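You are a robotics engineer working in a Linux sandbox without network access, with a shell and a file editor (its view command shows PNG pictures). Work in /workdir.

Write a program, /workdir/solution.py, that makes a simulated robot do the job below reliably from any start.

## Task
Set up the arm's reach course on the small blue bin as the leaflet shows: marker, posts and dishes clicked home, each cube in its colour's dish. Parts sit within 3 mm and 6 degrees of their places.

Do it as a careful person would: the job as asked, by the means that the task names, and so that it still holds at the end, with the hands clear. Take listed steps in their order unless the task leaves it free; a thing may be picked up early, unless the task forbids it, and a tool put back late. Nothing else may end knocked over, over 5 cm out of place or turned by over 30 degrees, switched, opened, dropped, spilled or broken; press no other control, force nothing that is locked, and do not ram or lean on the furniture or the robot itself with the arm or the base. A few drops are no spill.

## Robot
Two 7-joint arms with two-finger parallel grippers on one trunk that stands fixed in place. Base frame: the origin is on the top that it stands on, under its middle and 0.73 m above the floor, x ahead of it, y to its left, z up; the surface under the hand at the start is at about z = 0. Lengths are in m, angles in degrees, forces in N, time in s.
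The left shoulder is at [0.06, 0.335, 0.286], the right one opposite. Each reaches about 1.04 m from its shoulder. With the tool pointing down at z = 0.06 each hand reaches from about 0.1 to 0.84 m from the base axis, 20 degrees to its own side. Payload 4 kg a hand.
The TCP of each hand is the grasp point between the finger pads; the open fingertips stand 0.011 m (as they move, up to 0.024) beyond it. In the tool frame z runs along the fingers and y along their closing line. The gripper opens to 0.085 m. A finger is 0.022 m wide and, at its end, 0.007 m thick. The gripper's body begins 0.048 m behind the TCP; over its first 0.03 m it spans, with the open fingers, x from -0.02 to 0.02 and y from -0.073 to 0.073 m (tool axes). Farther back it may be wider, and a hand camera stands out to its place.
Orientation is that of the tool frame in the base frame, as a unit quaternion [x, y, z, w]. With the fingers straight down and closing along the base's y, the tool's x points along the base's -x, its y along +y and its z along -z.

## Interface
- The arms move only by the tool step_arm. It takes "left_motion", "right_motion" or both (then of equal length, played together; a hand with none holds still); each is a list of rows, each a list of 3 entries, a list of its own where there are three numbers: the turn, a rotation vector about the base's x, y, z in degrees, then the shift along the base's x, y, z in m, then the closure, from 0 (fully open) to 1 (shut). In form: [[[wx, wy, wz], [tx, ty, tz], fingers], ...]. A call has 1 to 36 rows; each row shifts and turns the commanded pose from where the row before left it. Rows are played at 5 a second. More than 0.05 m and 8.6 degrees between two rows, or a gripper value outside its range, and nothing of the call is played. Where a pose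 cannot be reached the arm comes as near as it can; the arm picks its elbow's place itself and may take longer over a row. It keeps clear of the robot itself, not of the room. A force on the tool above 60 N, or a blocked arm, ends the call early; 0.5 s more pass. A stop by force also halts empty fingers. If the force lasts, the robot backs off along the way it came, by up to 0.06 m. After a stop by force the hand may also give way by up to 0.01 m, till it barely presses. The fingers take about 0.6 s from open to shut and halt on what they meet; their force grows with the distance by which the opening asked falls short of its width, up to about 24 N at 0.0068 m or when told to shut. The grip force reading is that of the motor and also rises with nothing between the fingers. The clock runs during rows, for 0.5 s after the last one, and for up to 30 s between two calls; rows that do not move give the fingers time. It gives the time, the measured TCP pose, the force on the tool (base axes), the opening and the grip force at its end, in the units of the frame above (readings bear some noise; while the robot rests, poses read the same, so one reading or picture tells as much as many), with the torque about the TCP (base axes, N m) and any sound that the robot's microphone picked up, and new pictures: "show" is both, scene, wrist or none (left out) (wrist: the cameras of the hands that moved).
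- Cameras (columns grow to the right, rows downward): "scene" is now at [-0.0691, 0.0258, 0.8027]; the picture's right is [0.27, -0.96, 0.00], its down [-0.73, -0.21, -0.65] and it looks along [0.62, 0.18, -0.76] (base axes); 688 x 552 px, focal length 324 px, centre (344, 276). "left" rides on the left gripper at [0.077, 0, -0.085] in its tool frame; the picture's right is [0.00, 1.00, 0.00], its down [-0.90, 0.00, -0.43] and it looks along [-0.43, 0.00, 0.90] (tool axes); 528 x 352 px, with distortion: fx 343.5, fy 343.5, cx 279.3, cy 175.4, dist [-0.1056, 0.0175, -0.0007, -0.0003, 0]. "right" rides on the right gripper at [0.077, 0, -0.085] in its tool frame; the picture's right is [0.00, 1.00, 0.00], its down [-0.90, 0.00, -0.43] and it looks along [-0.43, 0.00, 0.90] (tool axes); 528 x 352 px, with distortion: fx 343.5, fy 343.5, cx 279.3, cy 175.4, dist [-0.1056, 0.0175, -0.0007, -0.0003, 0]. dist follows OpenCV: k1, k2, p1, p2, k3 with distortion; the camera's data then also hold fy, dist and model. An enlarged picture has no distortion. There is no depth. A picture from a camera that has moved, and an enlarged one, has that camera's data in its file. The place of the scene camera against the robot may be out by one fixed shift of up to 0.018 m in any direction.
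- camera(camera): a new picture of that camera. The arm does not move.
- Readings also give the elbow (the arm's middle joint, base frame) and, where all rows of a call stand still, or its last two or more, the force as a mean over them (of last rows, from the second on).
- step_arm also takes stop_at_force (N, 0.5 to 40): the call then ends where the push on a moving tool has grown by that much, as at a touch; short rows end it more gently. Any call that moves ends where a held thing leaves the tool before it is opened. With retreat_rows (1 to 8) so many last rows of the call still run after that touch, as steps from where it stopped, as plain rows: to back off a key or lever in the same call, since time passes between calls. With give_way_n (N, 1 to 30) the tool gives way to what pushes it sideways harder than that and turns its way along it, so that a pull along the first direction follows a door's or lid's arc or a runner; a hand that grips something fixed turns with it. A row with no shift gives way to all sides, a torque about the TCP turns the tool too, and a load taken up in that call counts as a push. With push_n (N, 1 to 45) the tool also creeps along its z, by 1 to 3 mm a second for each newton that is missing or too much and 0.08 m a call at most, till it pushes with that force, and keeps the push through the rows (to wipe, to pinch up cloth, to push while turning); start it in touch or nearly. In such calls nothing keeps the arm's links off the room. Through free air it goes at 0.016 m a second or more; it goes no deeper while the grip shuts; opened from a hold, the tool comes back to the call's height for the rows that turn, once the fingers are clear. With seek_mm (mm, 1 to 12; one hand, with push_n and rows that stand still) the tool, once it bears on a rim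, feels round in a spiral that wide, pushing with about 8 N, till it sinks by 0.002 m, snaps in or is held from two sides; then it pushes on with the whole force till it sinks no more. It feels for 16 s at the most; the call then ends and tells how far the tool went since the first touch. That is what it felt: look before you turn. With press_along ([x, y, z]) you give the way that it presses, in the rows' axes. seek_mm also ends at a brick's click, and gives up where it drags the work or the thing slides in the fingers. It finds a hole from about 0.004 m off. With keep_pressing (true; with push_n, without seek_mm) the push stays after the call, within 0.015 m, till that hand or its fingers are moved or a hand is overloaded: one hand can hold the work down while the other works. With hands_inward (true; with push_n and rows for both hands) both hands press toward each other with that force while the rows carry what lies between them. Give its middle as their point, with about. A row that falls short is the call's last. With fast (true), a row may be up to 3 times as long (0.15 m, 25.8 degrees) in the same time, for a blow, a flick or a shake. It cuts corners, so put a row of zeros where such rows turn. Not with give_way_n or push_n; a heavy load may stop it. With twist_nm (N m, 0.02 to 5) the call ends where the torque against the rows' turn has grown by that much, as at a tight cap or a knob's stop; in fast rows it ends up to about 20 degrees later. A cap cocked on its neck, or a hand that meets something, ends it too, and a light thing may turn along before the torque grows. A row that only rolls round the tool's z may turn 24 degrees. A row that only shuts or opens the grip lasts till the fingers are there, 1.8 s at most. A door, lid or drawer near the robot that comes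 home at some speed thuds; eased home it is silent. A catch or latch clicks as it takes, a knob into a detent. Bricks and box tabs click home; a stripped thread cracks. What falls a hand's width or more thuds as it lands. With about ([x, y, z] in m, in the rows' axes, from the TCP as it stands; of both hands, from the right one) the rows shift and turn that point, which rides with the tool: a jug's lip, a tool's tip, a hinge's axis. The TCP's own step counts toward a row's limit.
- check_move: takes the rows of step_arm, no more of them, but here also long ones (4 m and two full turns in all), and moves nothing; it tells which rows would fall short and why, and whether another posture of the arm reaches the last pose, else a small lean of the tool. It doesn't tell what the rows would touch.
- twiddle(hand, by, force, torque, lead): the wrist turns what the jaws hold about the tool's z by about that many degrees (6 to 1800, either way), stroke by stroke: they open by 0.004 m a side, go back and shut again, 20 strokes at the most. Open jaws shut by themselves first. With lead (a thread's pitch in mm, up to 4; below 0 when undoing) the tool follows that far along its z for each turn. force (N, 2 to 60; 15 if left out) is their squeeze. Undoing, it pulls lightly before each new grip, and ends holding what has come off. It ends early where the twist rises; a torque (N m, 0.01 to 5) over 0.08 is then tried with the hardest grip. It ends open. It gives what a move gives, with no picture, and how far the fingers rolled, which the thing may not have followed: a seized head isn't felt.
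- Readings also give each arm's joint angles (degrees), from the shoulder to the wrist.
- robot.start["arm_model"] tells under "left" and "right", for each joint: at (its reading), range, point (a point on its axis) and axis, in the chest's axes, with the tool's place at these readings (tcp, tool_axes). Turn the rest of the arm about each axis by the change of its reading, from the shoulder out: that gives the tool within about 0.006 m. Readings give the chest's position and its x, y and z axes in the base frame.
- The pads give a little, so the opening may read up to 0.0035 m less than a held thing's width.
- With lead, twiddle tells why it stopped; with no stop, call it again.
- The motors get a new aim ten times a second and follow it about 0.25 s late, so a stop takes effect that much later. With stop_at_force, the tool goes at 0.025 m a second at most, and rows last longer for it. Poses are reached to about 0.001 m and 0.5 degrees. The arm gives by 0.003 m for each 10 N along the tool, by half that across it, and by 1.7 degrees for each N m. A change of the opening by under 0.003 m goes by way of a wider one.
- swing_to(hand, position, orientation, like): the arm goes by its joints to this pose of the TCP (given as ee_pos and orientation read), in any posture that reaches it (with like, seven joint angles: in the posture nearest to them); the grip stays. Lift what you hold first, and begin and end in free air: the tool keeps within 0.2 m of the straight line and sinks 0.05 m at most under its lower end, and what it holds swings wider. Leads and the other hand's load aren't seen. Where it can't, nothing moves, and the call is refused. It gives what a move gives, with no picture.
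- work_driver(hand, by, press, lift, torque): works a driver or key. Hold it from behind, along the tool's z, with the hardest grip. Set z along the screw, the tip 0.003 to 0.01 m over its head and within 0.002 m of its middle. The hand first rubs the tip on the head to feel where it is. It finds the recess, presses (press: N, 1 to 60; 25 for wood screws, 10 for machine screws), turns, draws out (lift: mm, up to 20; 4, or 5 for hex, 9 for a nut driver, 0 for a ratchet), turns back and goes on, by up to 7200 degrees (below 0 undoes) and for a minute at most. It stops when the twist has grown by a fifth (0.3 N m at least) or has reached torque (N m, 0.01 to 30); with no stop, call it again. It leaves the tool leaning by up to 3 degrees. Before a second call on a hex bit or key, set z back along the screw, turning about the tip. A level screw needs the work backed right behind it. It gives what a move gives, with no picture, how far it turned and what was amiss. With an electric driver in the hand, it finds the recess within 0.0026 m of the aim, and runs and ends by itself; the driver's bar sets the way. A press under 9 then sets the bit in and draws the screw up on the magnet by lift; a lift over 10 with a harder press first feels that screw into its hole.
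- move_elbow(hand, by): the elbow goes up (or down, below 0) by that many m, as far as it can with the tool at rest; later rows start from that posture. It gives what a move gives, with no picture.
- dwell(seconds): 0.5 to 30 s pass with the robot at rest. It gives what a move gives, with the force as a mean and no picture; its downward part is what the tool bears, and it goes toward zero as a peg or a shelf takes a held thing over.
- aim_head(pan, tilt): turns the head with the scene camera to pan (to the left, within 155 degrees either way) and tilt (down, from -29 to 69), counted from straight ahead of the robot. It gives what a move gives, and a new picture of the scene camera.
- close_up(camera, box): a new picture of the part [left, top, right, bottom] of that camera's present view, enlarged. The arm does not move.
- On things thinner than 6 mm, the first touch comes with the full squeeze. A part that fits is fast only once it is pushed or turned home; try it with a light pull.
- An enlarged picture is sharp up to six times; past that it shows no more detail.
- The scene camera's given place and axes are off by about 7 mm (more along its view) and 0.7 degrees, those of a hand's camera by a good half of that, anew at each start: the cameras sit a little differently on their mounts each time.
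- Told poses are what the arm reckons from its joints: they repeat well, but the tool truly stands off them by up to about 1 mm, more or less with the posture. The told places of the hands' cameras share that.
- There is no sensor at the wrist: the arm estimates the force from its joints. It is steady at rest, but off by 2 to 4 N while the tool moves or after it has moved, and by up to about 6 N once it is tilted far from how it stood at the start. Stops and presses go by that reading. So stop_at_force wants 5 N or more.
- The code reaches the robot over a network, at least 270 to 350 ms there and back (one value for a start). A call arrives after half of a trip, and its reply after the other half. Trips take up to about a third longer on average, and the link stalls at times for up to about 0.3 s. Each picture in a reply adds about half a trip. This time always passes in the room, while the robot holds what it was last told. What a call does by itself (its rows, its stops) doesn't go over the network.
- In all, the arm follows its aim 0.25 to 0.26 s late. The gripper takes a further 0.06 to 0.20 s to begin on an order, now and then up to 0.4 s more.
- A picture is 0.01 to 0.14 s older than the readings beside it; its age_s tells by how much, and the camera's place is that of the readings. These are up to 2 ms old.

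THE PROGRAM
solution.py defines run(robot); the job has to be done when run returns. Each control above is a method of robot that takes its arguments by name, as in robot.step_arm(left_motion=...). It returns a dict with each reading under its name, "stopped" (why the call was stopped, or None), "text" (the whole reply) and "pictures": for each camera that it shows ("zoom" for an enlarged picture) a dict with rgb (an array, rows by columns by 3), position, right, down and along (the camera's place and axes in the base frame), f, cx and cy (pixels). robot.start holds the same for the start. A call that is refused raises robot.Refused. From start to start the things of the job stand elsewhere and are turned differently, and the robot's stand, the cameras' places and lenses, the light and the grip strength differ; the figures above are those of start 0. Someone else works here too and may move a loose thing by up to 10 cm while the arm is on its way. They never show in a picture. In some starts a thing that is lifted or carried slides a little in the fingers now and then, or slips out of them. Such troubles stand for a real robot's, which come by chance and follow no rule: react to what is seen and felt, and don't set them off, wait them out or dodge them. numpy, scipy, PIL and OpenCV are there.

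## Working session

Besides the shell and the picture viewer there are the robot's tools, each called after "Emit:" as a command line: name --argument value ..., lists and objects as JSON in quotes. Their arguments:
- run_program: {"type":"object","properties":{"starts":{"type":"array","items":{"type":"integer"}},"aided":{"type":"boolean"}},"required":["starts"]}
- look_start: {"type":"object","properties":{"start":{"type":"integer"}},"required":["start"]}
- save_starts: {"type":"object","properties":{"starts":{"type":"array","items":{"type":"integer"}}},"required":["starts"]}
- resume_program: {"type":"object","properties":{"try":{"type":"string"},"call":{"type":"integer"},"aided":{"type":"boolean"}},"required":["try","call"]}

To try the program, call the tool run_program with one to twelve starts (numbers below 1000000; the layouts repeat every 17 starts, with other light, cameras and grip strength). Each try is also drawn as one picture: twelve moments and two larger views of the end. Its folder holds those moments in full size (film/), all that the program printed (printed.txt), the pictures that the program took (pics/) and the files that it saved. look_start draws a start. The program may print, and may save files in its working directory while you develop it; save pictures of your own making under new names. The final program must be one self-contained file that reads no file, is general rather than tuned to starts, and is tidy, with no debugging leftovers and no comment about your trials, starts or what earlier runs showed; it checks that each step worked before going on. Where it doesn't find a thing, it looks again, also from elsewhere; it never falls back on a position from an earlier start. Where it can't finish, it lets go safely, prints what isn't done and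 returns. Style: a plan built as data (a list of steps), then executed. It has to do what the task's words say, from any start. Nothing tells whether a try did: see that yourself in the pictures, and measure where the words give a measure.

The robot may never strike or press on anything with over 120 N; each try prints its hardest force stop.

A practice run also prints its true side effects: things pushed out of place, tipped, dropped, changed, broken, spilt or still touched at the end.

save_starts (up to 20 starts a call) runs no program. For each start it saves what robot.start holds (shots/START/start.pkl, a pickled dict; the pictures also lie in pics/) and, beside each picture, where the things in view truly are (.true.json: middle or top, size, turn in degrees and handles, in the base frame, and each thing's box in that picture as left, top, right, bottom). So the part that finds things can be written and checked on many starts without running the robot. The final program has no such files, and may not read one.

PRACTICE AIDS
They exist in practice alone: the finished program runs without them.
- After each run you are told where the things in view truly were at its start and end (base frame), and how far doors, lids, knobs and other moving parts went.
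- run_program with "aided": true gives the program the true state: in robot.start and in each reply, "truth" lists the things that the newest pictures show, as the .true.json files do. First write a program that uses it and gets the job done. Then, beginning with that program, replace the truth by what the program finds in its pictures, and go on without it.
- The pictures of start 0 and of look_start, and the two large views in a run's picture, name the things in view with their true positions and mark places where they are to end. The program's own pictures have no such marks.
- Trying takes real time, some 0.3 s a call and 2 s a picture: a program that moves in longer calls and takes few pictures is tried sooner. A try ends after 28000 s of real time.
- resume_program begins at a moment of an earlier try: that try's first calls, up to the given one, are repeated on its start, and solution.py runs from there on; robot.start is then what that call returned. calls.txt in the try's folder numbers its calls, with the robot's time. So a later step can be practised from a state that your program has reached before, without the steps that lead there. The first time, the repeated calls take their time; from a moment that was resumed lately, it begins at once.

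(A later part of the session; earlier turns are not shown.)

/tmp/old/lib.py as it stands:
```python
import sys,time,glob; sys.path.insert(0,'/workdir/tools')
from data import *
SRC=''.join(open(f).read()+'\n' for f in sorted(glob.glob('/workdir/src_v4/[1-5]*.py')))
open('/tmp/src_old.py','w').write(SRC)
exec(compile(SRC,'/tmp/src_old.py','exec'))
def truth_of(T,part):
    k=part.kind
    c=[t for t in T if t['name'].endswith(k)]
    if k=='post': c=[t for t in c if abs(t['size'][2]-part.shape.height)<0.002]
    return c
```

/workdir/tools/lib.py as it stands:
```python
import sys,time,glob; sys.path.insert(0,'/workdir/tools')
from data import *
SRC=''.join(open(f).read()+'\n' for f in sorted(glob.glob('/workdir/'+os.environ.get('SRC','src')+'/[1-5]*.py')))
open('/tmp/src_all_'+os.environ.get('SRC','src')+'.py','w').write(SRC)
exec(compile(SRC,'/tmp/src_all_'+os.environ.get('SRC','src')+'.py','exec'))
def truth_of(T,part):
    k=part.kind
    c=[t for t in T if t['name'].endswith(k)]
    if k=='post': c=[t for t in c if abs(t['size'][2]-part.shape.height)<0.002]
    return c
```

```bash
cd /workdir && sed -n 1,330p src/50_job.py
```

```text
# ---------------------------------------------------------------- the job

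class Job:
    """Carries out the steps of the plan."""

    def __init__(self, robot):
        self.world = World(build_kit())
        self.hands = Hands(robot, self.world)
        self.way_back = None
        self.inspected = False

    # Getting to know the table

    def find_bin(self):
        """Finds the plate with the head camera, parking the arms where they are in the way."""
        hands = self.hands
        aims = [None] + [(pan, tilt) for tilt in (50, 66) for pan in (15, 55, -25, -65)]
        for parked, tries in ((hands.arms[1], aims[:1]), (hands.arms[0], aims)):
            hands.select(parked)
            hands.park()
            for aim in tries:
                reply = hands.call("aim_head", pan=aim[0], tilt=aim[1]) if aim else hands.call("camera", camera="scene")
                self.world.plate = self.plate_in_scene(View(reply["pictures"]["scene"]))
                if self.world.plate is not None:
                    hands.select(hands.arms[0])
                    return
        raise Setback("the peg plate was not found")

    def plate_in_scene(self, view):
        blue = blur(np.float32(likeness(view.hsv, BLUE)), 0.08 * view.focal)
        for pixel in peaks(blue, 0.15 * view.focal, 0.08, 4):
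            near = view.on_level(pixel, PLATE_TOP)
            half = np.minimum(np.array([0.30, 0.24]) * view.scale(near), view.size / 2)
            middle = np.clip(pixel, half, view.size - half)
            if np.hypot(*near[:2]) < 1.2:
                box = [int(edge) for edge in (*middle - half, *middle + half)]
                zoom = self.hands.call("close_up", camera="scene", box=box)["pictures"]["zoom"]
                plate = find_plate(View(zoom, cast=view.cast), near)
                if plate is not None:
                    return plate
        return None

    def find_leaflet(self):
        """Finds the leaflet's stand, the one tall thing near the bin. Till then the hand stays above its height."""
        world = self.world
        self.use(min(self.hands.arms, key=lambda arm: np.linalg.norm(arm.shoulder - world.plate[:3, 3])), False)
        spread = np.array([[x, y, 0] for x in (-0.2, -0.1, 0, 0.1, 0.2) for y in (-0.08, 0, 0.08)])
        best_pose, best_score = None, 1.2
        for tried, bearing in enumerate(np.radians([0, 25, -25, 90, -90, 180])):
            if best_score > 2 or (best_pose is not None and tried >= 3):
                break
            frame = world.plate @ make_pose(turn("z", bearing)) @ make_pose(place=(0, 0.38, -0.02))
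            view = self.hands.look_at(frame[:3, 3], 0.48, to_world(frame, spread), facing=unit(UP - frame[:3, 1]))
            pose, score = (None, 0) if view is None else find_leaflet(view)
            if score > best_score:
                best_pose, best_score = pose, score
        world.leaflet, world.stay_high = best_pose, False

    def use(self, arm, calibrated=True):
        """Changes to an arm. Its camera is measured against the plate's holes before its first work."""
        if arm is not self.hands.arm:
            self.hands.park()
            self.hands.select(arm)
        if calibrated and not arm.calibrated:
            self.calibrate()

    def calibrate(self):
        sightings, tools = [], []
        for distance in (0.36, 0.27, 0.22, 0.30, 0.24, 0.28, 0.33):
            view = self.view_plate(distance, tools)
            tools.append(self.hands.tool)
            holes, pixels = match_holes(view, self.world.plate)
            if len(holes) >= 6:
                sightings.append((view, holes, pixels))
            if len(sightings) >= 4:
                plate, mount, misfit = adjust(sightings, self.world.plate, with_mount=True)
                if misfit < 0.6:
                    self.hands.arm.mount, self.hands.arm.calibrated = mount, True
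                    self.world.move_plate(plate)
                    return
                sightings.pop(0)
        raise Setback("the hand camera could not be measured against the plate")

    def view_plate(self, distance, earlier=()):
        """Takes a view of the whole plate and finds the plate in it anew."""
        plate = self.world.plate
        points = to_world(plate, np.concatenate([HOLES, STRIPE[4::12]]) + 0.003 * UP)
        view = self.hands.look_at(plate[:3, 3], distance, points, earlier=earlier)
        if view is None:
            raise Setback("the hand camera cannot be brought over the plate")
        found = find_plate(view, plate[:3, 3]) if distance > 0.3 else None
        if found is not None:
            self.world.move_plate(found)
        return view

    def check_plate(self, view):
        """Brings the plate's pose up to date from the holes in a view. The fewer they are, the less it may change."""
        holes, pixels = match_holes(view, self.world.plate)
        if len(holes) < 2:
            return False
        plate, _, misfit = adjust([(view, holes, pixels)], self.world.plate)
        change = np.linalg.norm(to_world(plate, holes) - to_world(self.world.plate, holes), axis=1).mean()
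        if misfit > 1 or change > 0.002 * len(holes):
            return False
        self.world.move_plate(plate)
        return True

    def find_parts(self):
        world = self.world
        self.use(self.hands.arm)
        self.search([world.holder, *world.parts.values()], world.plate[:3, 3], 0.38, 10)
        corners = [(x * 0.08, y * 0.14, 0) for x in (-1, 1) for y in (-1, 1)]
        world.table_spots += [*to_world(world.plate, corners), *(arm.shoulder for arm in self.hands.arms)]

    def search(self, wanted, centre, spread, views):
        """Looks around a centre, each time where most is still unseen, till the wanted parts are found."""
        world, hands, target = self.world, self.hands, wanted[0] if len(wanted) == 1 else None
        cells, fixtures = table_cells(world) + 0.012 * UP, world.fixtures()
        corners = cells[:, None] + 0.02 * AROUND
        covered, room = gap(fixtures, corners) < 0.005, gap(fixtures, cells)
        weights = np.exp(-(np.linalg.norm((cells - centre)[:, :2], axis=1) / spread) ** 2) * (room > 0.005)
        weights *= cells[:, 2] < LID_FLOOR if target is None else np.where(room < 0.03, 3, 1)
        neighbours = ramp(cdist(cells, cells), 0.17, 0.08)
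        for _ in range(3 * views):
            if views == 0 or all(part.sure for part in wanted):
                break
            best = (neighbours @ weights).argmax()
            near = np.linalg.norm(cells - cells[best], axis=1) < 0.3
            view = hands.look_at(cells[best], 0.38, cells[near], weights[near])
            weights *= 1 - 0.5 * neighbours[best]
            if view is not None:
                views -= 1
                self.notice(view, target)
                if target is not None and 0 < target.score < CERTAIN:
                    self.confirm(target)
                shown = view.shows(view.project(corners), 5) & ~hidden(fixtures, corners, view.eye)
                weights[(shown | covered).all(1) & (np.linalg.norm(cells - view.eye, axis=1) < 0.6)] *= 0.04

    def notice(self, view, target=None):
        """Brings the loose parts up to date with a view. Where two claim one spot, the newer or better fit has it."""
        world = self.world
        loose = [part for part in (world.holder, *world.parts.values()) if not part.home]
        fits = {part: self.track(view, part, 0.55 if part is target else 0.85) for part in loose}
        for part in loose:
            known = min(part.score, max(fits[part] + 0.07, SURE)) if part is target else part.score
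            if known < (0.9 if target is None else CERTAIN if part is target else SURE) and not part.seated:
                seen, propped = spot(view, world, part, world.fixtures(without=part))
                if seen.score > max(known + 0.03, FOUND):
                    part.assume(seen.pose, seen.score, propped)
                    fits[part] = seen.score
        placed = sorted((part for part in world.parts.values() if part.pose is not None),
                        key=lambda part: (part.seated, max(fits.get(part, 0), SURE), part.score))
        for worse, better in itertools.combinations(placed, 2):
            if worse.pose is not None and not worse.seated and (worse.overlaps(better) or better.overlaps(worse)):
                worse.forget()
        world.table_spots += [part.middle for part in placed if part.sure]

    def track(self, view, part, plain):
        """Measures a known part anew and tells how well it fits. It is gone if missing from a plain enough view.

        A seated part keeps the pose from its check, which has the better views.
        """
        if part.score == 0 or np.linalg.norm(part.middle - view.eye) > 0.55:
            return 0.0
        obstacles = self.world.things(without=part)
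        share = visible_share(view, part, part.pose, obstacles)
        if share < plain - 0.15:
            return 0.0
        seen = (seated_fit if part.seated else follow)(view, self.world, part, obstacles)
        if seen.score > FOLLOWED:
            part.pose = part.pose if part.seated else seen.pose
            part.score = max(part.score, seen.score * seen.alone, FOLLOWED)
            part.lead = max(part.lead, seen.lead)
        elif share > plain and part.sure:
            part.lose(part.pose, still_in_the_way=True)
        elif share > plain:
            part.forget()
        return seen.score * seen.alone

    def confirm(self, part):
        """Looks at a doubtful sighting from above and from two sides. It holds if one view agrees, or is dropped."""
        pose, propped, middle, looked = part.pose, part.propped, part.middle, False
        for distance, side in ((0.22, 0), (0.26, 1), (0.32, -1)):
            part.assume(pose, FOLLOWED, propped)
            facing = unit(UP + side * self.world.plate[:3, 1])
            view = self.hands.look_at(middle, distance, (middle + 0.005 * UP)[None], facing=facing)
            if view is not None:
                looked = True
                self.notice(view, part)
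                if part.score > CERTAIN or (part.score > FOUND and np.linalg.norm(part.middle - middle) < 0.015):
                    part.score = max(part.score, SURE)
                    return
        part.forget(pose if looked else None)

    def locate(self, part):
        """Makes sure of a part's pose. If that isn't known, it looks where the part was last, then farther around."""
        if 0 < part.score < SURE:
            self.confirm(part)
        hopeful = part.vain_searches < 5
        if hopeful and not part.sure and part.strayed:
            self.search([part], part.last_place, 0.15, 6)
        for arm in sorted(self.hands.arms, key=lambda arm: arm is not self.hands.arm):
            if hopeful and not part.sure:
                self.use(arm)
                self.search([part], self.world.plate[:3, 3], 0.45, 10)
        if not part.sure:
            part.vain_searches += 1
            part.ruled_out.clear()
            part.last_place = part.last_place if part.strayed else self.world.plate[:3, 3]
            raise Setback(f"the {part.name} was not found")

    # Putting a part in its place

    def install(self, part):
        """Puts a part in its place, if what carries it is there. One that ends well off the middle is set right."""
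        if part.home or not (part.base is None or part.base.home):
            return
        self.inspected = False
        part.attempts += 1
        for allowed in TOLERANCE * np.array([0.5, 0.6, 0.75, 1]):
            self.take(part)
            self.seat(part)
            if self.check(part, self.hands.look(), allowed):
                return
        raise Setback(f"the {part.name} is not home")

    def take(self, part):
        """Gets the part into a grip that fits its place, setting it down on the way where that is needed."""
        for _ in range(4):
            move = self.fetch(part)
            if move.place is None:
                return
            self.set_down(part, move)
        raise Setback(f"the {part.name} could not be taken so that it fits")

    def choose_move(self, part):
        """The best way to take the part. It has a place only where the part first has to be set down elsewhere."""
        move = self.onward_move(part, part.pose, part.propped) or self.clearing_move(part, square_picks)
        if move is None or (move.cost > AWKWARD and part.failed_picks):
            moves = filter(None, [move, self.clearing_move(part, rough_picks, end_picks)])
            move = min(moves, key=lambda each: each.cost, default=None)
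            if move is None or move.cost > AWKWARD:
                move = self.shoving_move(part) or move
        if move is not None:
            return move
        for other in self.world.parts.values():
            if other.score == 0:
                other.forget()
        if part.score > SURE:
            part.lose(part.pose, still_in_the_way=True)
        else:
            part.forget(part.pose)
        raise Setback(f"the {part.name} cannot be reached")

    def onward_move(self, part, pose, propped=False):
        """The move that takes an upright part from a pose to its place, or sets another more upright; or None."""
        world, picks = self.world, self.picks(part, pose, square_picks)
        if tilt_of(pose) < 10 and not propped:
            move = direct_move(picks, world, part)
            return move and move._replace(place=None)
        moves = side_moves(picks, world, part, set_down_rotations(part, tilt_of(pose) - 25))
        return next((move for move in moves[:6] if can_carry(move, world, part)), None)

    def clearing_move(self, part, *finders):
        """A move that sets the part down elsewhere as it is, if possible where it can be taken onward; or None."""
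        moves = side_moves(self.picks(part, part.pose, *finders), self.world, part, [part.pose[:3, :3]])
        first = None
        for move in (move for move in moves[:24:2] if can_carry(move, self.world, part)):
            if self.onward_move(part, move.place @ move.grip):
                return move
            first = first or move
        return first

    def shoving_move(self, part):
        """A push that leaves the part where it can be gripped, or else in more room than it has now; or None."""
        things, around = self.world.things(without=part), turn("z", np.radians(np.arange(0, 360, 30))) @ (0.1, 0, 0.08)
        best, best_room = None, gap(things, part.middle + around).mean()
        for move in self.picks(part, part.pose, shoves):
            pose = move.place @ move.grip
            if self.picks(part, pose, square_picks):
                return move
            room = gap(things, to_world(pose, part.shape.middle) + around).mean()
            best, best_room = (move, room) if room > best_room + 0.001 else (best, best_room)
        return best

    def picks(self, part, pose, *finders):
        """The finders' ways to take a part with either arm; changing arms counts against a way."""
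        hands, picks = self.hands, []
        for arm in hands.arms:
            extra = 0 if arm is hands.arm else 1.5 if arm.calibrated else 2.5
            picks += [pick._replace(cost=pick.cost + extra)
                      for finder in finders for pick in finder(arm, self.world, part, hands.joints(arm), pose)]
        return sorted(picks, key=lambda pick: pick.cost)

    def fetch(self, part):
        """Grips the part, looking at it on the way since it may have been moved."""
        hands = self.hands
        for _ in range(5):
            self.locate(part)
            move = self.choose_move(part)
            self.use(move.arm)
            hands.set_opening(move.jaws.open)
            hands.travel(approach(move.pick)[-1])
            move = self.aim(part, move, 0.015)
            if move is None:
                continue
            part.failed_picks.append(move.pick)
            hands.reach(approach(move.pick)[2], touch=8)
            move = self.aim(part, move, 0.006)
            if move is None:
                part.failed_picks.pop()
                hands.glide(shifted(hands.tool, -BACK * hands.tool[:3, 2]))
                continue
            hands.reach(move.pick, touch=8)
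            if move.jaws == SHUT:
                hands.glide(move.place, touch=8)
                part.lose(hands.tool @ move.grip, still_in_the_way=True)
                hands.withdraw()
                continue
            self.grasp(part, move)
            part.failed_picks.clear()
            return move
        raise Setback(f"the {part.name} was not where it had been seen")

    def grasp(self, part, move):
        """Shuts the fingers. A grip that is to take the part to its place has to have its very width."""
        hands = self.hands
        hands.set_opening(0)
        if hands.opening < 0.004 or (move.place is None and not -0.005 < hands.opening - part.width < 0.004):
```

```bash
cd /workdir && sed -n 330,633p src/50_job.py; cat src/40_move.py
```

```text
        if hands.opening < 0.004 or (move.place is None and not -0.005 < hands.opening - part.width < 0.004):
            part.lose(part.pose, still_in_the_way=True)
            raise Setback(f"the fingers missed the {part.name}")
        hands.held, hands.grip = part, np.linalg.inv(hands.tool) @ move.pick @ move.grip
        hands.grip[1, 3] = move.grip[1, 3] + np.median(hands.arm.grip_middles)
        self.way_back = move._replace(place=hands.tool, grip=hands.grip)
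        if move.place is None and not part.seated:
            self.note_grip(part)

    def aim(self, part, move, limit):
        """Looks at the part and corrects the move; None if the part is off by more than limit or hemmed in.

        A move that only takes the part aside may do without a small correction for which there is no room.
        """
        before, view = part.pose, self.hands.look()
        if part.strayed:
            self.check_plate(view)
        self.notice(view, part)
        if not part.sure:
            part.failed_picks.append(move.pick)
            return None
        change = part.pose @ np.linalg.inv(before)
        shift = np.linalg.norm((change @ move.pick - move.pick)[:3, 3])
        if shift > limit or np.trace(change[:3, :3]) < 2.9:
            return None
        loose = move.place is not None and shift < 0.004
        for pick, leeway in [(change @ move.pick, 0.002)] + [(move.pick, 0.003)] * int(loose):
            if can_serve(move._replace(pick=pick), self.world, part, leeway):
                return move._replace(pick=pick)
        return None

    def note_grip(self, part):
        """Measures where the part sits in the fingers before it is lifted, and makes sure of its colour."""
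        hands = self.hands
        seen = held_fit(hands.look(), part, hands.tool @ hands.grip, (0.003, 0.001, 0, 0, 0, 0))
        if seen.tint < 0.3:
            hands.held = None
            part.forget(part.pose)
            raise Setback(f"what the fingers took is not the {part.name}")
        if seen.score > 0.5:
            hands.grip = np.linalg.inv(hands.tool) @ seen.pose
            hands.arm.grip_middles.append(hands.grip[1, 3])
            hands.grip[1, 3] = np.median(hands.arm.grip_middles)

    def slide(self, part):
        """How far the part has slid down in the fingers since they took it."""
        hands = self.hands
        pose = hands.tool @ hands.grip
        seen = held_fit(hands.look(), part, pose, (0, 0.001, 0.004, 0, 10 * (part.kind == "dish"), 0))
        if tilt_of(np.linalg.inv(pose) @ seen.pose) > 8 or seen.score < 0.2:
            raise Setback(f"the {part.name} has turned in the fingers")
        return np.clip((pose - seen.pose)[2, 3], 0, 0.01) * (seen.score > FOUND)

    def set_down(self, part, move):
        """Carries the held part to the move's place on the table and leaves it there."""
        hands = self.hands
        hands.withdraw()
        hands.travel(approach(move.place)[-1])
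        if not hands.glide(approach(move.place)[2], shifted(move.place, 0.008 * UP), touch=6):
            hands.push(move.place, FEEL)
        self.release(part, move.place @ move.grip)

    def release(self, part, pose):
        hands = self.hands
        part.assume(pose, FOLLOWED)
        part.last_place, hands.held = part.middle, None
        hands.set_opening(max(part.width, hands.opening) + LET_GO)
        hands.withdraw()

    def seat(self, part):
        """Takes the held part to its place, puts it in, moves it to the middle of its play and lets go."""
        hands = self.hands
        if not part.seated:
            hands.withdraw()
            self.put_in(part, self.line_up(part))
        place = self.tool_for(part, self.world.goal(part), hands.tool)
        if np.hypot(*(place - hands.tool)[:2, 3]) > 0.001 or np.abs(place - hands.tool)[:3, :3].max() > 0.03:
            hands.glide(shifted(place, (hands.tool - place)[2, 3] * UP), touch=8, pace=0.002)
            hands.push(hands.tool, FEEL if part.kind == "cube" else CLICK)
        self.release(part, hands.tool @ hands.grip)

    def tool_for(self, part, pose, like):
        """The tool pose nearest to like that has the held part at a pose."""
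        tools = spun(part, pose) @ np.linalg.inv(self.hands.grip)
        best = tools[np.einsum("nij,ij->n", tools[:, :3, :3], like[:3, :3]).argmax()]
        if isinstance(part.shape, Round):
            spin = yaw_of(like[:3, :3] @ best[:3, :3].T)
            best = pose @ make_pose(turn("z", spin)) @ np.linalg.inv(pose) @ best
        return best

    def line_up(self, part):
        """Brings the held part just over its place. Gives the tool's pose for the part at home.

        Where too few of the plate's holes show on the way in, the plate is checked from higher up first.
        """
        hands, world, checked = self.hands, self.world, False
        for _ in range(3):
            moves = place_options(hands.present_move(), world, part, spun(part, world.landing(part)))
            if not moves:
                break
            hands.travel(approach(moves[0].place)[-1])
            view = hands.look()
            if not self.check_plate(view) and not checked:
                checked = self.check_plate(self.view_plate(0.36))
                continue
            if part.base is not None:
                self.measure(part.base, view, Obstacle(part.shape, hands.tool @ hands.grip, 0, False), least=0.8)
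            place = self.realign(part, moves[0].place)
            if place is None:
                continue
            hands.reach(approach(place)[2], shifted(place, (part.entry + 0.010) * UP), touch=8)
            self.check_plate(hands.look())
            place = self.realign(part, place)
            if place is not None:
                return place
            hands.withdraw()
        raise Setback(f"the {part.name} cannot be lined up with its place")

    def realign(self, part, place):
        """Corrects the place by what is now known of the course; None if it is out of reach from here."""
        hands, world = self.hands, self.world
        if hands.opening < part.width - 0.004:
            raise Setback(f"the {part.name} has slid to its thin end")
        corrected = self.tool_for(part, world.landing(part), place)
        move = hands.present_move()._replace(pick=corrected, jaws=jaws_for(part.width))
        near = np.hypot(*(corrected - place)[:2, 3]) < 0.02
        return corrected if near and can_serve(move, world, part, 0.0015) else None

    def put_in(self, part, place):
        """Lowers the part into its seat and clicks it home. While it meets the rim, it is lifted and tried anew."""
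        hands = self.hands
        sideways = np.array([np.cross(place[:3, 1], UP), place[:3, 1]]) * (1, 1, 0)
        rim, entered = part.entry, part.entry - 0.003
        for tried, nudge in enumerate(NUDGES):
            aim = shifted(place, nudge @ sideways)
            over = shifted(aim, (rim + 0.004) * UP)
            hands.glide(shifted(hands.tool, max((over - hands.tool)[2, 3], 0) * UP), over, touch=12)
            hands.push(aim, FEEL if not part.pegged else PROBE if tried else CLICK)
            height = (hands.tool - aim)[2, 3]
            rim = max(rim, height)
            if not part.seated and (height < entered or height - self.slide(part) < entered):
                self.press_home(part, aim)
            if part.seated:
                hands.grip = np.linalg.inv(shifted(aim, (hands.tool - aim)[2, 3] * UP)) @ place @ hands.grip
                return
            place = self.aim_anew(part, place)
        raise Setback(f"the {part.name} does not go into its seat")

    def aim_anew(self, part, place):
        """Corrects the place while the part rests on the rim. The bin may have moved, and a dish in the fingers."""
        hands, view = self.hands, self.hands.look()
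        self.check_plate(view)
        landing, pose = self.world.landing(part), hands.tool @ hands.grip
        if part.kind == "dish":
            resting = shifted(pose, ((landing - pose)[2, 3] + part.entry) * UP)
            seen = held_fit(view, part, resting, (0.004, 0.001, 0, 0, 3, 0))
            if seen.score > SURE:
                hands.grip = np.linalg.inv(hands.tool) @ shifted(pose, (seen.pose - pose)[:3, 3] * (1, 1, 0))
        return self.tool_for(part, landing, place)

    def press_home(self, part, place):
        """Presses a part that has entered its seat till it is heard to click. A cube just lies there.

        A post that had strayed and goes all the way down without a click is taken to be upside down.
        """
        hands = self.hands
        part.seated = part.kind == "cube"
        for force in (CLICK, STIFF):
            if not part.seated:
                hands.push(place, force)
        if part.seated or not part.pegged or (hands.tool - place)[2, 3] > 0.004:
            return
        if hands.tool[2, 3] - finger_reach(part.width) < PLATE_TOP + 0.003:
            self.grip_higher(part)
            hands.push(place, STIFF)
        if not part.seated:
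            if part.kind == "post" and part.strayed:
                hands.grip = part.flipped(hands.grip)
            raise Setback(f"the {part.name} does not click")

    def grip_higher(self, part):
        """Takes a new grip on a part that stands in its hole, since the fingertips have met the plate."""
        hands = self.hands
        hands.set_opening(part.width + LET_GO)
        hands.glide(shifted(hands.tool, 0.006 * UP))
        hands.set_opening(0)

    def measure(self, part, view, *covers, least=FOUND):
        """Measures a part at its place; tells whether the view shows it there."""
        obstacles = self.world.things(without=part) + list(covers)
        if visible_share(view, part, self.world.landing(part), obstacles) < 0.4:
            return False
        seen = seated_fit(view, self.world, part, obstacles)
        if seen.score < least:
            return False
        part.pose, part.score = seen.pose, max(seen.score, SURE)
        return True

    def sits(self, part, view, allowed=TOLERANCE):
        """Whether the part is within the allowed shift of its place; None if the view doesn't show it seated."""
        if part.seated and self.measure(part, view, least=SURE if part.kind == "cube" else FOUND):
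            return bool((np.array(self.world.offset(part)) < (allowed, TURN_TOLERANCE)).all())
        return None

    def check(self, part, view=None, allowed=TOLERANCE):
        """Looks whether the part sits in its place: in the view given, and if need be from other sides."""
        hands, tools, verdicts = self.hands, [], []
        while True not in verdicts and len(tools) < (2 if False in verdicts else 3):
            if view is None:
                middle = to_world(self.world.goal(part), part.shape.middle)
                view = hands.look_at(middle, 0.22, (middle + 0.02 * UP)[None], earlier=tools)
            tools.append(hands.tool)
            if view is not None:
                self.check_plate(view)
                verdicts.append(self.sits(part, view, allowed))
            view = None
        part.home = True in verdicts
        if part.home:
            return True
        if False not in verdicts:
            part.lose(part.pose, still_in_the_way=True)
        elif part.kind == "cube" and tilt_of(part.pose) > TURN_TOLERANCE / 2:
            part.seated = False
        return False

    def recover(self):
        """After a setback: sets down what is held, opens the fingers, gets clear and looks if the bin has moved."""
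        hands, part = self.hands, self.hands.held
        if part is not None and part.seated:
            self.release(part, hands.tool @ hands.grip)
        elif part is not None:
            hands.withdraw()
            part.pose = hands.tool @ hands.grip
            rotations = [*set_down_rotations(part), part.pose[:3, :3]]
            self.set_down(part, (side_moves([hands.present_move()], self.world, part, rotations) + [self.way_back])[0])
        else:
            hands.set_opening(hands.opening + LET_GO)
            if hands.tool[2, 3] < 0.25:
                hands.withdraw()
        if hands.arm.calibrated:
            self.check_plate(self.view_plate(0.36))

    # Finishing

    def inspect(self):
        """Looks over the course if it has changed. A part not seen in place gets a closer look, as does its base."""
        world = self.world
        placed = [part for part in world.parts.values() if part.home]
        if self.inspected:
            return
        view = self.view_plate(0.31)
        self.check_plate(view)
        for part in placed:
            if not any(other.base is part for other in placed) and not self.sits(part, view):
                while part is not None and not self.check(part) and not part.seated:
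                    part = part.base
        self.inspected = True

    def park(self):
        self.hands.park()


Step = namedtuple("Step", "title action arguments tries essential")


def build_plan(parts):
    """The leaflet's steps in their order. Within a step, a part that failed is tried again after the others."""
    def placing(kind, tries):
        return [Step(f"put in the {part.name}", Job.install, (part,), tries, False)
                for part in parts.values() if part.kind == kind]

    kinds = ("marker", "post", "dish", "cube")
    building = [step for kind in kinds for step in placing(kind, 4) + placing(kind, 3)]
    mending = [Step("inspect the course", Job.inspect, (), 2, False),
               *(step for kind in kinds for step in placing(kind, 3))]
    return [Step("find the bin", Job.find_bin, (), 2, True),
            Step("find the leaflet's stand", Job.find_leaflet, (), 2, True),
            Step("find the parts", Job.find_parts, (), 2, True),
            *building, *mending, *mending,
            Step("take the hand away", Job.park, (), 2, False)]


def execute(job, step):
    """Carries out a step, recovering after each setback. Tells whether it worked."""
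    for _ in range(step.tries):
        try:
            step.action(job, *step.arguments)
            return True
        except Exception as trouble:
            print(f"{step.title}: {trouble}")
        try:
            job.recover()
        except Exception as trouble:
            print(f"getting clear: {trouble}")
    return False


def run(robot):
    job = Job(robot)
    for step in build_plan(job.world.parts):
        if not execute(job, step) and step.essential:
            break
    missing = [part.name for part in job.world.parts.values() if not part.home]
    print("Not done: " + ", ".join(missing) if missing else "The course is set up.")

# ---------------------------------------------------------------- moving

class Hands:
    """Works one arm at a time while the other is parked, and knows what the fingers hold."""

    def __init__(self, robot, world):
        self.robot, self.world = robot, world
        self.state = robot.start
        self.arms = [Arm(robot.start, side) for side in ("left", "right")]
        world.arm_bases = [Obstacle(Round((0, 0.34, 0.05)), make_pose(place=(*arm.shoulder[:2], 0)), 0.008, False)
                           for arm in self.arms]
        self.closure = 0.0
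        self.held = None
        self.grip = None

    def call(self, control, **arguments):
        before, reply = self.tool, getattr(self.robot, control)(**arguments)
        self.state = {**self.state, "heard": None, "stopped": None, **reply}
        part, heard = self.held, str(self.state["heard"])
        if part is not None and ("snap" in heard or "pop" in heard):
            part.seated = heard.rfind("snap") > heard.rfind("pop")
        if part is not None and self.opening < 0.004:
            self.held = None
            part.lose(before @ self.grip)
            raise Setback(f"the {part.name} slipped out of the fingers")
        return reply

    def joints(self, arm=None):
        return np.radians(self.state[f"{(arm or self.arm).side}_joint angles"])

    @property
    def tool(self):
        rotation = Rotation.from_quat(self.state[f"{self.arm.side}_orientation"])
        return make_pose(rotation.as_matrix(), self.state[f"{self.arm.side}_ee_pos"] - self.sag)

    @property
    def sag(self):
        """How much higher the tool's place reads than it is."""
        return self.arm.mount[6] * UP

    @property
    def opening(self):
        return min(self.state[f"{self.arm.side}_grip_width"], FULL_OPENING)

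    def balls(self):
        """The balls of the hand and of what it holds."""
        load = [] if self.held is None else [load_balls(self.held, self.grip)]
        return np.concatenate([finger_balls(self.opening), body_balls(self.opening), *load])

    def present_move(self):
        """The grip on what is held, as a move that still lacks a place."""
        return Move(0, self.arm, self.tool, self.grip, jaws_for(max(self.held.width, self.opening)), None)

    def select(self, arm):
        """Makes this the working arm. It keeps clear of the other as that stands, the other of it as parked."""
        other, = (each for each in self.arms if each is not arm)
        for mover, idle, joints in ((arm, other, self.joints(other)[None]), (other, arm, arm.parked)):
            centres, radii = idle.balls(joints, body_balls(FULL_OPENING)[::2])
            mover.other_arm = Obstacle(Balls(centres[0], radii), np.eye(4), 0.02, False)
        self.arm = arm
        self.closure = 1 - self.opening / FULL_OPENING

    def park(self):
        if np.linalg.norm(self.tool[:3, 3] - self.arm.parking[:3, 3]) > 0.02:
            self.travel(self.arm.parking)

    def step(self, rows, **options):
        return self.call("step_arm", **{f"{self.arm.side}_motion": rows}, **options)

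    def still(self, count=1):
        return [[[0, 0, 0], [0, 0, 0], self.closure]] * count

    def set_opening(self, opening):
        self.closure = float(np.clip(1 - opening / FULL_OPENING, 0, 1))
        self.step(self.still())

    def glide(self, *targets, touch=None, pace=0.015):
        """Goes in straight lines through the targets. With touch (N) it tells whether that force stopped it."""
        rows, start = [], self.tool
        for target in targets:
            spin = Rotation.from_matrix(target[:3, :3] @ start[:3, :3].T).as_rotvec(degrees=True)
            shift = target[:3, 3] - start[:3, 3]
            count = int(max(np.linalg.norm(shift) / pace, np.linalg.norm(spin) / 4)) + 1
            rows += [[(spin / count).tolist(), (shift / count).tolist(), self.closure]] * count
            start = target
        self.step(rows[:36], **({"stop_at_force": touch} if touch else {}))
        return bool(self.state["stopped"])

    def reach(self, *targets, touch=None):
        """Like glide, where nothing should be in the way."""
        self.glide(*targets, touch=touch)
        if np.linalg.norm(self.tool[:3, 3] - targets[-1][:3, 3]) > 0.005:
            raise Setback("the hand was stopped on its way")

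    def push(self, place, force):
        """Goes slowly down to a place and beyond it till the force is reached."""
        target = shifted(place, -(0.009 + 0.0006 * force) * UP)
        if not self.glide(target, touch=force, pace=0.002 if force > FEEL else 0.001):
            self.step([[[0, 0, 0], (self.tool - target)[:3, 3].tolist(), self.closure]])

    def withdraw(self):
        """Goes up and back to the hover pose."""
        self.glide(*approach(self.tool)[[2, -1]])

    def travel(self, target):
        if not self.find_way(target):
            raise Setback("the arm found no way")

    def find_way(self, target):
        """Swings to a pose in free air, around what is in the way. Tells whether there was a way."""
        goal, barred = self.arm.inverse(target[None])[0][0], []
        while len(barred) < 6:
            obstacles = self.world.obstacles(self.arm, without=self.held)
            route = Router(self.arm, obstacles, self.balls(), self.joints(), goal, barred).route()
            if route is None:
                break
            try:
                for leg in zip(route, route[1:]):
                    for joints in np.linspace(*leg, int(np.abs(leg[1] - leg[0]).max() / 1.8) + 2)[1:]:
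                        pose = target if np.allclose(joints, goal) else self.arm.forward(joints[None])[0][0]
                        self.swing(pose, joints)
                return True
            except self.robot.Refused:
                barred.append(leg)
        return False

    def swing(self, pose, joints):
        self.call("swing_to", hand=self.arm.side, position=(pose[:3, 3] + self.sag).tolist(),
                  orientation=Rotation.from_matrix(pose[:3, :3]).as_quat().tolist(), like=np.degrees(joints).tolist())
        if np.linalg.norm(self.tool[:3, 3] - pose[:3, 3]) > 0.02:
            raise Setback("the arm was stopped on its way")

    def look(self):
        picture = self.call("camera", camera=self.arm.side)["pictures"][self.arm.side]
        self.arm.casts.append(grey_balance(picture["rgb"]))
        view = View(picture, self.arm.mount, np.median(self.arm.casts, 0))
        for corners in hand_hulls(self.opening):
            view.cover(to_world(self.tool, corners))
        return view

    def look_at(self, target, distance, points, weights=None, earlier=(), facing=UP):
        """Goes to a good view of the points around target and takes it; None where there is none."""
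        weights = np.ones(len(points)) if weights is None else weights
        pose = best_view(self.arm, self.world, self.balls(), self.joints(), target, distance, points, weights,
                         earlier, facing)
        return self.look() if pose is not None and self.find_way(pose) else None
```

```bash
cd /workdir && ls runs/027_start322/ runs/027_start322/pics | sed -n 1,120p | tr '\n' ' '; cat tools/seq.py; cat tools/rp.py; cat tools/t_why.py
```

```text
runs/027_start322/: calls.txt film film.png pics printed.txt solution.py  runs/027_start322/pics: 000_left.json 000_left.png 000_right.json 000_right.png 000_scene.json 000_scene.png 004_scene.json 004_scene.png 005_zoom.json 005_zoom.png 006_zoom.json 006_zoom.png 011_left.json 011_left.png 014_left.json 014_left.png 020_left.json 020_left.png 022_left.json 022_left.png 029_left.json 029_left.png 032_left.json 032_left.png 035_left.json 035_left.png 041_left.json 041_left.png 045_left.json 045_left.png 049_left.json 049_left.png 052_left.json 052_left.png 055_left.json 055_left.png 063_left.json 063_left.png 068_left.json 068_left.png 071_left.json 071_left.png 074_left.json 074_left.png 078_left.json 078_left.png 080_left.json 080_left.png 088_left.json 088_left.png 092_left.json 092_left.png 094_left.json 094_left.png 097_left.json 097_left.png 102_left.json 102_left.png 104_left.json 104_left.png 110_left.json 110_left.png 113_left.json 113_left.png 116_left.json 116_left.png 119_left.json 119_left.png 123_left.json 123_left.png 126_left.json 126_left.png 131_left.json 131_left.png 135_left.json 135_left.png 137_left.json 137_left.png 140_left.json 140_left.png 145_left.json 145_left.png 147_left.json 147_left.png 153_left.json 153_left.png 157_left.json 157_left.png 160_left.json 160_left.png 163_left.json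 163_left.png 167_left.json 167_left.png 169_left.json 169_left.png 178_left.json 178_left.png 183_left.json 183_left.png 185_left.json 185_left.png 188_left.json 188_left.png 194_left.json 194_left.png 196_left.json 196_left.png 201_left.json 201_left.png 203_left.json """seq.py out.png rundir first last [scale] [cols]: montage of a run's pictures"""
import sys,glob,os,cv2,json,numpy as np
sys.path.insert(0,'/workdir/tools')
from mont import mont
out,d,a,b=sys.argv[1],sys.argv[2],int(sys.argv[3]),int(sys.argv[4])
sc=float(sys.argv[5]) if len(sys.argv)>5 else 0.6
cols=int(sys.argv[6]) if len(sys.argv)>6 else 4
ims=[]
for f in sorted(glob.glob(d+'/pics/*.png'),key=lambda f:int(os.path.basename(f).split('_')[0])):
    n=int(os.path.basename(f).split('_')[0])
    if a<=n<=b:
        im=cv2.resize(cv2.imread(f),None,fx=sc,fy=sc,interpolation=cv2.INTER_AREA)
        j=json.load(open(f[:-4]+'.json')) if os.path.exists(f[:-4]+'.json') else {}
        cv2.putText(im,os.path.basename(f)[:-4],(3,14),0,0.5,(0,0,255),1)
        ims.append(im)
        print(os.path.basename(f),np.round(j.get('position',[0,0,0]),3),np.round(j.get('along',[0,0,0]),2),j.get('t',''))
cv2.imwrite(out,mont(ims,cols))
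"""offline replay of a clean run's pictures"""
import sys,os,json; sys.path.insert(0,'/workdir/tools')
from lib import *
from mont import mont
class _R: Refused=KeyError
def pics(run):
    out={}
    for f in glob.glob(f'/workdir/runs/{run}/pics/*.png'):
        b=os.path.basename(f)[:-4]; n,cam=b.split('_')
        if cam in('left','right') and int(n)>0: out[int(n)]=(f,cam)
    return dict(sorted(out.items()))
def pic(f):
    j=json.load(open(f[:-4]+'.json')); j['rgb']=cv2.imread(f)[...,::-1].copy(); return j
def tool_of(p):
    told=make_pose(np.stack([p[k] for k in ('right','down','along')],1),p['position'])
    T=told@np.linalg.inv(make_pose(CAMERA_AXES,CAMERA_PLACE)); T[:3,:3]=Rotation.from_matrix(T[:3,:3]).as_matrix(); return T
class Run:
    def __init__(s,run,plate_xy,cal=6):
        s.run=run; s.P=pics(run); lay=int(run.split('start')[1])%17
        r=_R(); r.start=pickle.load(open(f'/workdir/shots/{lay}/start.pkl','rb'))
        s.J=Job(r); s.W=s.J.world; s.H=s.J.hands; s.W.stay_high=False
        first=list(s.P.items())[:cal+3]; s.side=first[0][1][1]
        s.casts={c:np.median([grey_balance(pic(f)['rgb']) for n,(f,cc) in list(s.P.items()) if cc==c][:15] or [np.ones(3)],0) for c in('left','right')}
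        sight=[]; plate=None; s.mount=np.zeros(7)
        for n,(f,c) in first:
            v=s.view(n)
            if plate is None or len(sight)<1:
                q=find_plate(v,np.array([*plate_xy,PLATE_TOP]))
                if q is None or np.linalg.norm(v.eye-q[:3,3])>0.4: continue
                plate=q
            h,px=match_holes(v,plate)
            if len(h)>=6: sight.append((v,h,px))
            if len(sight)==4: break
        s.W.plate,s.mount,mis=adjust(sight,plate,with_mount=True); s.last_cal=n
        a=[a for a in s.H.arms if a.side==s.side][0]; a.mount=s.mount; a.calibrated=True
        for b in s.H.arms: s.H.state={**s.H.state,b.side+'_joint angles':np.degrees(b.parked[0])}
        s.H.select(a)
        for n,(f,c) in first[:3]:
            L,sc=find_leaflet(s.view(n))
            if sc>1.2: s.W.leaflet=L; break
    def view(s,n,opening=FULL_OPENING):
        f,c=s.P[n]; p=pic(f); m=s.mount if c==s.side else np.zeros(7); v=View(p,m,s.casts[c]); v.tool=shifted(tool_of(p),-m[6]*UP)
        for k in hand_hulls(opening): v.cover(to_world(v.tool,k))
        return v
    def at(s,n,opening=FULL_OPENING):
        v=s.view(n,opening); a=s.H.arm
        s.H.state={**s.H.state,a.side+'_joint angles':np.degrees(a.inverse(v.tool[None])[0][0]),a.side+'_ee_pos':v.tool[:3,3]+a.mount[6]*UP,a.side+'_orientation':Rotation.from_matrix(v.tool[:3,:3]).as_quat(),a.side+'_grip_width':opening}
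        return v
def show(p): return None if p.pose is None else (p.name,round(float(p.score),2),p.middle.round(3).tolist(),round(float(tilt_of(p.pose))))
import sys; sys.path.insert(0,'/workdir/tools')
from lib import *
class R: Refused=KeyError
def setup(s,upto=None):
    d=pickle.load(open(f'/workdir/shots/{s}/start.pkl','rb')); r=R(); r.start=d
    J=Job(r); W=J.world; H=J.hands; A=layout(s); W.stay_high=False
    g=lambda n:[t for t in A if n in t['name']]
    pl=g('peg plate')[0]; W.plate=level_pose(*pl['centre'][:2],PLATE_TOP,np.radians(pl['yaw']))
    if g('leaflet'): t=g('leaflet')[0]; W.leaflet=level_pose(*t['centre'][:2],0,np.radians(t['yaw']))@make_pose(place=(0,-0.0965,0))
    elif s==3: W.leaflet=level_pose(-0.11,0.10,0,np.radians(90))
    else: W.leaflet=W.plate@make_pose(place=(0,0.30,-PLATE_TOP))
    if g('holder'): t=g('holder')[0]; W.holder.pose=level_pose(*t['centre'][:2],0,np.radians(t['yaw']))
    pool={k:g('target '+k) for k in('dish','cube')}
    for p in W.parts.values():
        c=(pool[p.kind] and [pool[p.kind].pop()]) if p.kind in pool else truth_of(A,p)
        if not c: continue
        t=c[0]; Rm=turn('z',np.radians(t['yaw']))@turn('y',np.radians(t['tilt']))
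        p.pose=make_pose(Rm,np.array(t['centre'])-Rm@[0,0,p.shape.height/2]); p.score=1; W.table_spots.append(p.middle)
    for a in H.arms: H.state={**H.state,a.side+'_joint angles':np.degrees(a.inverse(a.parking[None])[0][0])}
    H.arm.calibrated=True; H.select(H.arm)
    for p in W.parts.values():
        if p.name==upto: break
        if upto: p.pose=W.goal(p); p.home=True
    return J,bool(g('leaflet'))
if __name__=='__main__':
  ims=[]
  for s,n in [(3,'yellow cube'),(3,'orange cube'),(8,'orange dish'),(10,'start marker'),(13,'green cube'),(14,'orange cube'),(16,'start marker'),(16,'pink cube'),(1,'start marker')]:
    J,k=setup(s,n); W=J.world; p=W.parts[n]
    x,y=np.meshgrid(np.arange(-.2,.2,.001),np.arange(.2,-.2,-.001)); im=np.zeros(x.shape+(3,),np.uint8)
    for z in np.arange(0.005,0.3,0.01):
        pts=np.stack([x+p.middle[0],y+p.middle[1],0*x+z],-1)[::2,::2]
        m=cv2.resize(np.uint8(gap(W.obstacles()[1:],pts)<0),None,fx=2,fy=2,interpolation=0)>0
        im[m[:len(im),:len(im)]]=(90+z*550,120,255-z*800)
    picks=J.picks(p,p.pose,SQUARE_STYLES)
    print(s,n,p.middle.round(3),'leaflet known',k,'picks',[(q.arm.side[0],round(np.degrees(np.arctan2(q.grip[0,2],-q.grip[2,2]))),round(q.cost,1)) for q in picks[:6]])
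    cv2.putText(im,f'{s} {n}',(5,15),0,0.5,(255,255,255)); ims.append(im[:400,:400])
  ims.append(ims[0]*0)
  cv2.imwrite('view/a.png',np.vstack([np.hstack(ims[:5]),np.hstack(ims[5:10])]))
```

```bash
cd /workdir && cat src/90_dev.py; cat tools/x_drop.py; cat tools/build.py
```

```text
# ================================================================ DEV HOOKS
import pickle as _pk, time as _time, copy as _copy, traceback as _tb
_LOG = open("log.txt", "w", buffering=1)
_J = {}
def _log(*a):
    print("%6.1f" % _J["job"].hands.state["t"] if "job" in _J else "", *a, file=_LOG)
def _mm(v): return np.round(np.asarray(v) * 1000, 1).tolist()
def _truth(part, pose):
    if pose is None: return "nopose"
    T = _J["job"].hands.state.get("truth") or []
    c = [t for t in T if t["name"].endswith(part.kind)]
    m = to_world(pose, [0, 0, part.shape.height / 2])
    if not c: return "at%s tilt%.1f" % (np.round(m, 3).tolist(), tilt_of(pose))
    t = min(c, key=lambda t: np.linalg.norm(m - t["centre"]))
    y = " dyaw%.0f" % ((np.degrees(yaw_of(pose)) - t["yaw"] + 45) % 90 - 45) if part.kind == "cube" else ""
    return "at%s err%s tilt%.1f/%s%s" % (np.round(m, 3).tolist(), _mm(m - t["centre"]), tilt_of(pose), t["tilt"], y)
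def _wrap(cls, name):
    def deco(f):
        old = getattr(cls, name)
        setattr(cls, name, lambda self, *a, **k: f(old, self, *a, **k))
    return deco
@_wrap(Job, "__init__")
def _(old, self, robot):
    old(self, robot); _J["job"] = self; _J["n"] = 0; _J["calls"] = 0
@_wrap(Hands, "call")
def _(old, self, control, **k):
    _J["calls"] += 1
    try:
        r = old(self, control, **k)
    except self.robot.Refused as e:
        _log("   REFUSED", control, str(e)[:200]); raise
    if "pictures" in r and r["pictures"]: _J["pic"] = r["pictures"]
    s = self.arm.side
    if (r.get("stopped") and k.get("stop_at_force") not in (FEEL, CLICK, STIFF)) or r.get("heard") not in (None, "snap"):
        went = [l.split(":")[1].strip() for l in r["text"].split("\n") if "went since" in l]
        _log("   #%d" % _J["calls"], control, {a: b for a, b in k.items() if a in ("push_n", "stop_at_force")}, str(r.get("stopped"))[:90], "heard", r.get("heard"), went, "F", r.get(s + "_force"), "w", r.get(s + "_grip_width"))
    elif "short" in r.get("text", ""):
        _log("   #%d" % _J["calls"], control, [l for l in r["text"].split("\n") if "short" in l])
    return r
@_wrap(Hands, "swing")
def _(old, self, pose, joints):
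    old(self, pose, joints)
    d = np.degrees(np.abs(self.joints() - joints).max())
    if d > 12: _log("   swing posture differs", np.degrees(joints).round(), np.degrees(self.joints()).round())
@_wrap(Hands, "look")
def _(old, self):
    v = old(self); _J["n"] += 1
    p = dict(_J["pic"][self.arm.side]); p["png"] = cv2.imencode(".png", p.pop("rgb"))[1]
    w = self.world
    _pk.dump(dict(pic=p, truth=self.state.get("truth"), mount=self.arm.mount, tool=self.tool, opening=self.opening, held=self.held and self.held.name, grip=self.grip,
                  plate=w.plate, leaflet=w.leaflet, seated=[q.name for q in w.parts.values() if q.seated], propped=[q.name for q in w.parts.values() if q.propped], strayed={q.name: q.last_place for q in w.parts.values()}, parts={q.name: (q.pose, q.score, q.home) for q in (w.holder, *w.parts.values())}, call=_J["calls"], side=self.arm.side), open("look%03d.pkl" % _J["n"], "wb"))
    _log("  look%03d #%d" % (_J["n"], _J["calls"]))
    return v
@_wrap(Hands, "set_opening")
def _(old, self, o):
    old(self, o)
    if o == 0: _log("   closed", self.opening, self.state[self.arm.side + "_grasp_force"], self.state[self.arm.side + "_force"])
@_wrap(Job, "calibrate")
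def _(old, self):
    old(self); m = self.hands.arm.mount
    _log("calibrated", self.hands.arm.side, _mm(m[:3]), np.degrees(m[3:6]).round(2), "sag", _mm(m[6]), "plate", self.world.plate[:3, 3].round(4), np.degrees(yaw_of(self.world.plate)).round(2))
@_wrap(Job, "find_leaflet")
def _(old, self):
    old(self); L = self.world.leaflet
    _log("leaflet", None if L is None else (L[:2, 3].round(3), np.degrees(yaw_of(L)).round()))
@_wrap(Job, "find_parts")
def _(old, self):
    old(self)
    _log("parts", [(p.name, round(float(p.score), 2), None if p.pose is None else p.middle.round(2).tolist() + [round(float(tilt_of(p.pose)))]) for p in (self.world.holder, *self.world.parts.values())])
@_wrap(Job, "choose_move")
def _(old, self, part):
    m = old(self, part)
    _log(" move", part.name, m.arm.side, "lean%.0f cost%.1f spare%d" % (np.degrees(np.arctan2(m.grip[0, 2], -m.grip[2, 2])), m.cost, (m.jaws.open - part.width) * 1000), "SHOVE %s" % ((m.place - m.pick)[:3, 3] @ self.world.plate[:3, :3]).round(2) if m.jaws == SHUT else "" if m.place is None else "SIDE %s tilt %.0f->%.0f%s" % (m.place[:3, 3].round(2), tilt_of(part.pose), tilt_of(m.place @ m.grip), " propped" * part.propped), "cpu%.0f" % _time.process_time())
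    return m
@_wrap(Job, "confirm")
def _(old, self, part):
    _log("  confirm?", part.name, "s%.2f" % part.score, _truth(part, part.pose)); old(self, part)
    _log("  confirm:", part.name, "s%.2f" % part.score, _truth(part, part.pose))
@_wrap(Job, "aim")
def _(old, self, part, move, limit):
    before = part.middle; m = old(self, part, move, limit)
    _log("   aim", "ok" if m else "REPLAN", "s%.2f" % part.score, _truth(part, part.pose), "moved", None if part.pose is None else _mm(part.middle - before))
    return m
def _inhand(self, part):
    h = self.hands; T = [t for t in (h.state.get("truth") or []) if t["name"].endswith(part.kind)]
    if not T: return ""
    pose = h.tool @ h.grip; m = to_world(pose, [0, 0, part.shape.height / 2]); t = min(T, key=lambda t: np.linalg.norm(m - t["centre"]))
    return "true-est(part axes)%s tilt%.1f/%s" % (_mm((t["centre"] - m) @ pose[:3, :3]), tilt_of(pose), t["tilt"])
@_wrap(Job, "note_grip")
def _(old, self, part):
    g = self.hands.grip.copy(); _J["fits"] = []; old(self, part)
    _log("   noted", _J["fits"], _mm(to_local(g, self.hands.grip[:3, 3])), _inhand(self, part))
@_wrap(Job, "aim_anew")
def _(old, self, part, place):
    g = self.hands.grip.copy(); _J["fits"] = []; p = old(self, part, place)
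    _log("   ANEW", _J["fits"], _mm(to_local(g, self.hands.grip[:3, 3])), _mm((p - place)[:3, 3]), _inhand(self, part)); return p
@_wrap(Job, "grip_higher")
def _(old, self, part):
    _log("   REGRIP", _inhand(self, part)); old(self, part)
@_wrap(Job, "slide")
def _(old, self, part):
    _J["fits"] = []; s = old(self, part)
    _log("   slide", _J["fits"], "slid%.1f" % (1000 * s), _inhand(self, part))
    return s
@_wrap(Fitter, "fit")
def _(old, self, *a, **k):
    s = old(self, *a, **k); _J.setdefault("fits", []).append(round(float(s.score), 2)); return s
@_wrap(Job, "check_plate")
def _(old, self, view):
    b = self.world.plate; ok = old(self, view); p = self.world.plate
    _log("   plate", ok, len(match_holes(view, p)[0]), _mm(p[:3, 3] - b[:3, 3]), "%.2f" % np.degrees(yaw_of(p) - yaw_of(b)), "z%.4f" % p[2, 3])
    return ok
@_wrap(Hands, "push")
def _(old, self, target, force, **k):
    part = self.held; before = self.tool; old(self, target, force, **k)
    if part is not None and self.tool[2, 3] > 0.12:
        _log("   pushed", force, "SNAP" if part.seated else "-", "before", _mm((before - target)[:2, 3]), "vs landing", _mm((self.tool @ self.grip)[:3, 3] - self.world.landing(part)[:3, 3]), "" if self.state["stopped"] else "nostop")
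@_wrap(Job, "measure")
def _(old, self, part, view, *c, **k):
    _J["fits"] = []; ok = old(self, part, view, *c, **k)
    _log("   base" if c else "   sits", part.name, ok, _J["fits"], np.round(np.array(self.world.offset(part)) * [1000, 1], 1).tolist() if part.pose is not None else None, _truth(part, part.pose))
    return ok
@_wrap(Job, "recover")
def _(old, self):
    try: old(self)
    except Exception as e: _log("!! RECOVER", e if isinstance(e, Setback) else _tb.format_exc()); raise
@_wrap(Part, "lose")
def _(old, self, *a, **k):
    _log("   LOST", self.name, "score%.2f" % self.score); old(self, *a, **k)
_execute = execute
def execute(job, step):
    if step.arguments and step.arguments[0].home: return True
    if _J.get("stop"): return True
    _log("==", step.title, "#%d" % _J["calls"], "cpu%.0f" % _time.process_time())
    def action(job, *a):
        try: return step.action(job, *a)
        except (Setback, job.hands.robot.Refused) as e:
            _log("!! SETBACK", e); _J["setbacks"] = _J.get("setbacks", 0) + 1
            if _J["setbacks"] >= MAX_SETBACKS: _J["stop"] = True
            raise
        except Exception:
            _log("Error", _tb.format_exc()); _J["stop"] = True
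            raise
    try:
        ok = _execute(job, step._replace(action=action))
    except Exception:
        _log(_tb.format_exc()); raise
    if step.title == STOP_AFTER: _J["stop"] = True
    return ok

# ---- stress: drop parts soon after they are lifted
_DR = np.random.default_rng(int(_time.time() * 1000) % 100000); _dropped = set()
DROP_P = {"marker": 0.7, "post": 0.6, "dish": 0.7, "cube": 0.3}
@_wrap(Hands, "withdraw")
def _(old, self):
    old(self); part = self.held
    if part is None or part.name in _dropped or part.seated: return
    _dropped.add(part.name)
    if _DR.random() > DROP_P[part.kind]: return
    a = _DR.uniform(0, 2 * np.pi); ax = _DR.uniform(0, 2 * np.pi); w = _DR.uniform(0, 7)
    row = lambda c, k=1: [[k * w * np.cos(ax), k * w * np.sin(ax), 0], [k * 0.012 * np.cos(a), k * 0.012 * np.sin(a), 0.015 if k == 1 else 0], c]
    rows = [row(1), row(1), row(0.1), row(0.1), row(0.1, 0), row(0.1, 0), row(0.1, -1), row(0.1, -1), row(1, -1), row(1, -1)] + [row(1, 0)] * 4
    r = self.robot.step_arm(**{self.arm.side + "_motion": rows}); _J["calls"] += 1
    _log("!! DROP", part.name, r.get("heard"), r.get("stopped"))
    self.state = {**self.state, **r}; self.closure = 1.0
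    self.step(self.still())
import sys,glob
src='\n'.join(open(f).read() for f in sorted(glob.glob('/workdir/src/[1-5]*.py')))
if len(sys.argv)>1:
    src+=open('/workdir/src/90_dev.py').read()+'MAX_SETBACKS=%s\nSTOP_AFTER=%r\n'%(sys.argv[1],sys.argv[2] if len(sys.argv)>2 else None)
    if len(sys.argv)>3: src+=open(sys.argv[3]).read()
compile(src,'solution.py','exec'); open('/workdir/solution.py','w').write(src); print(len(src.split('\n')),'lines')
```

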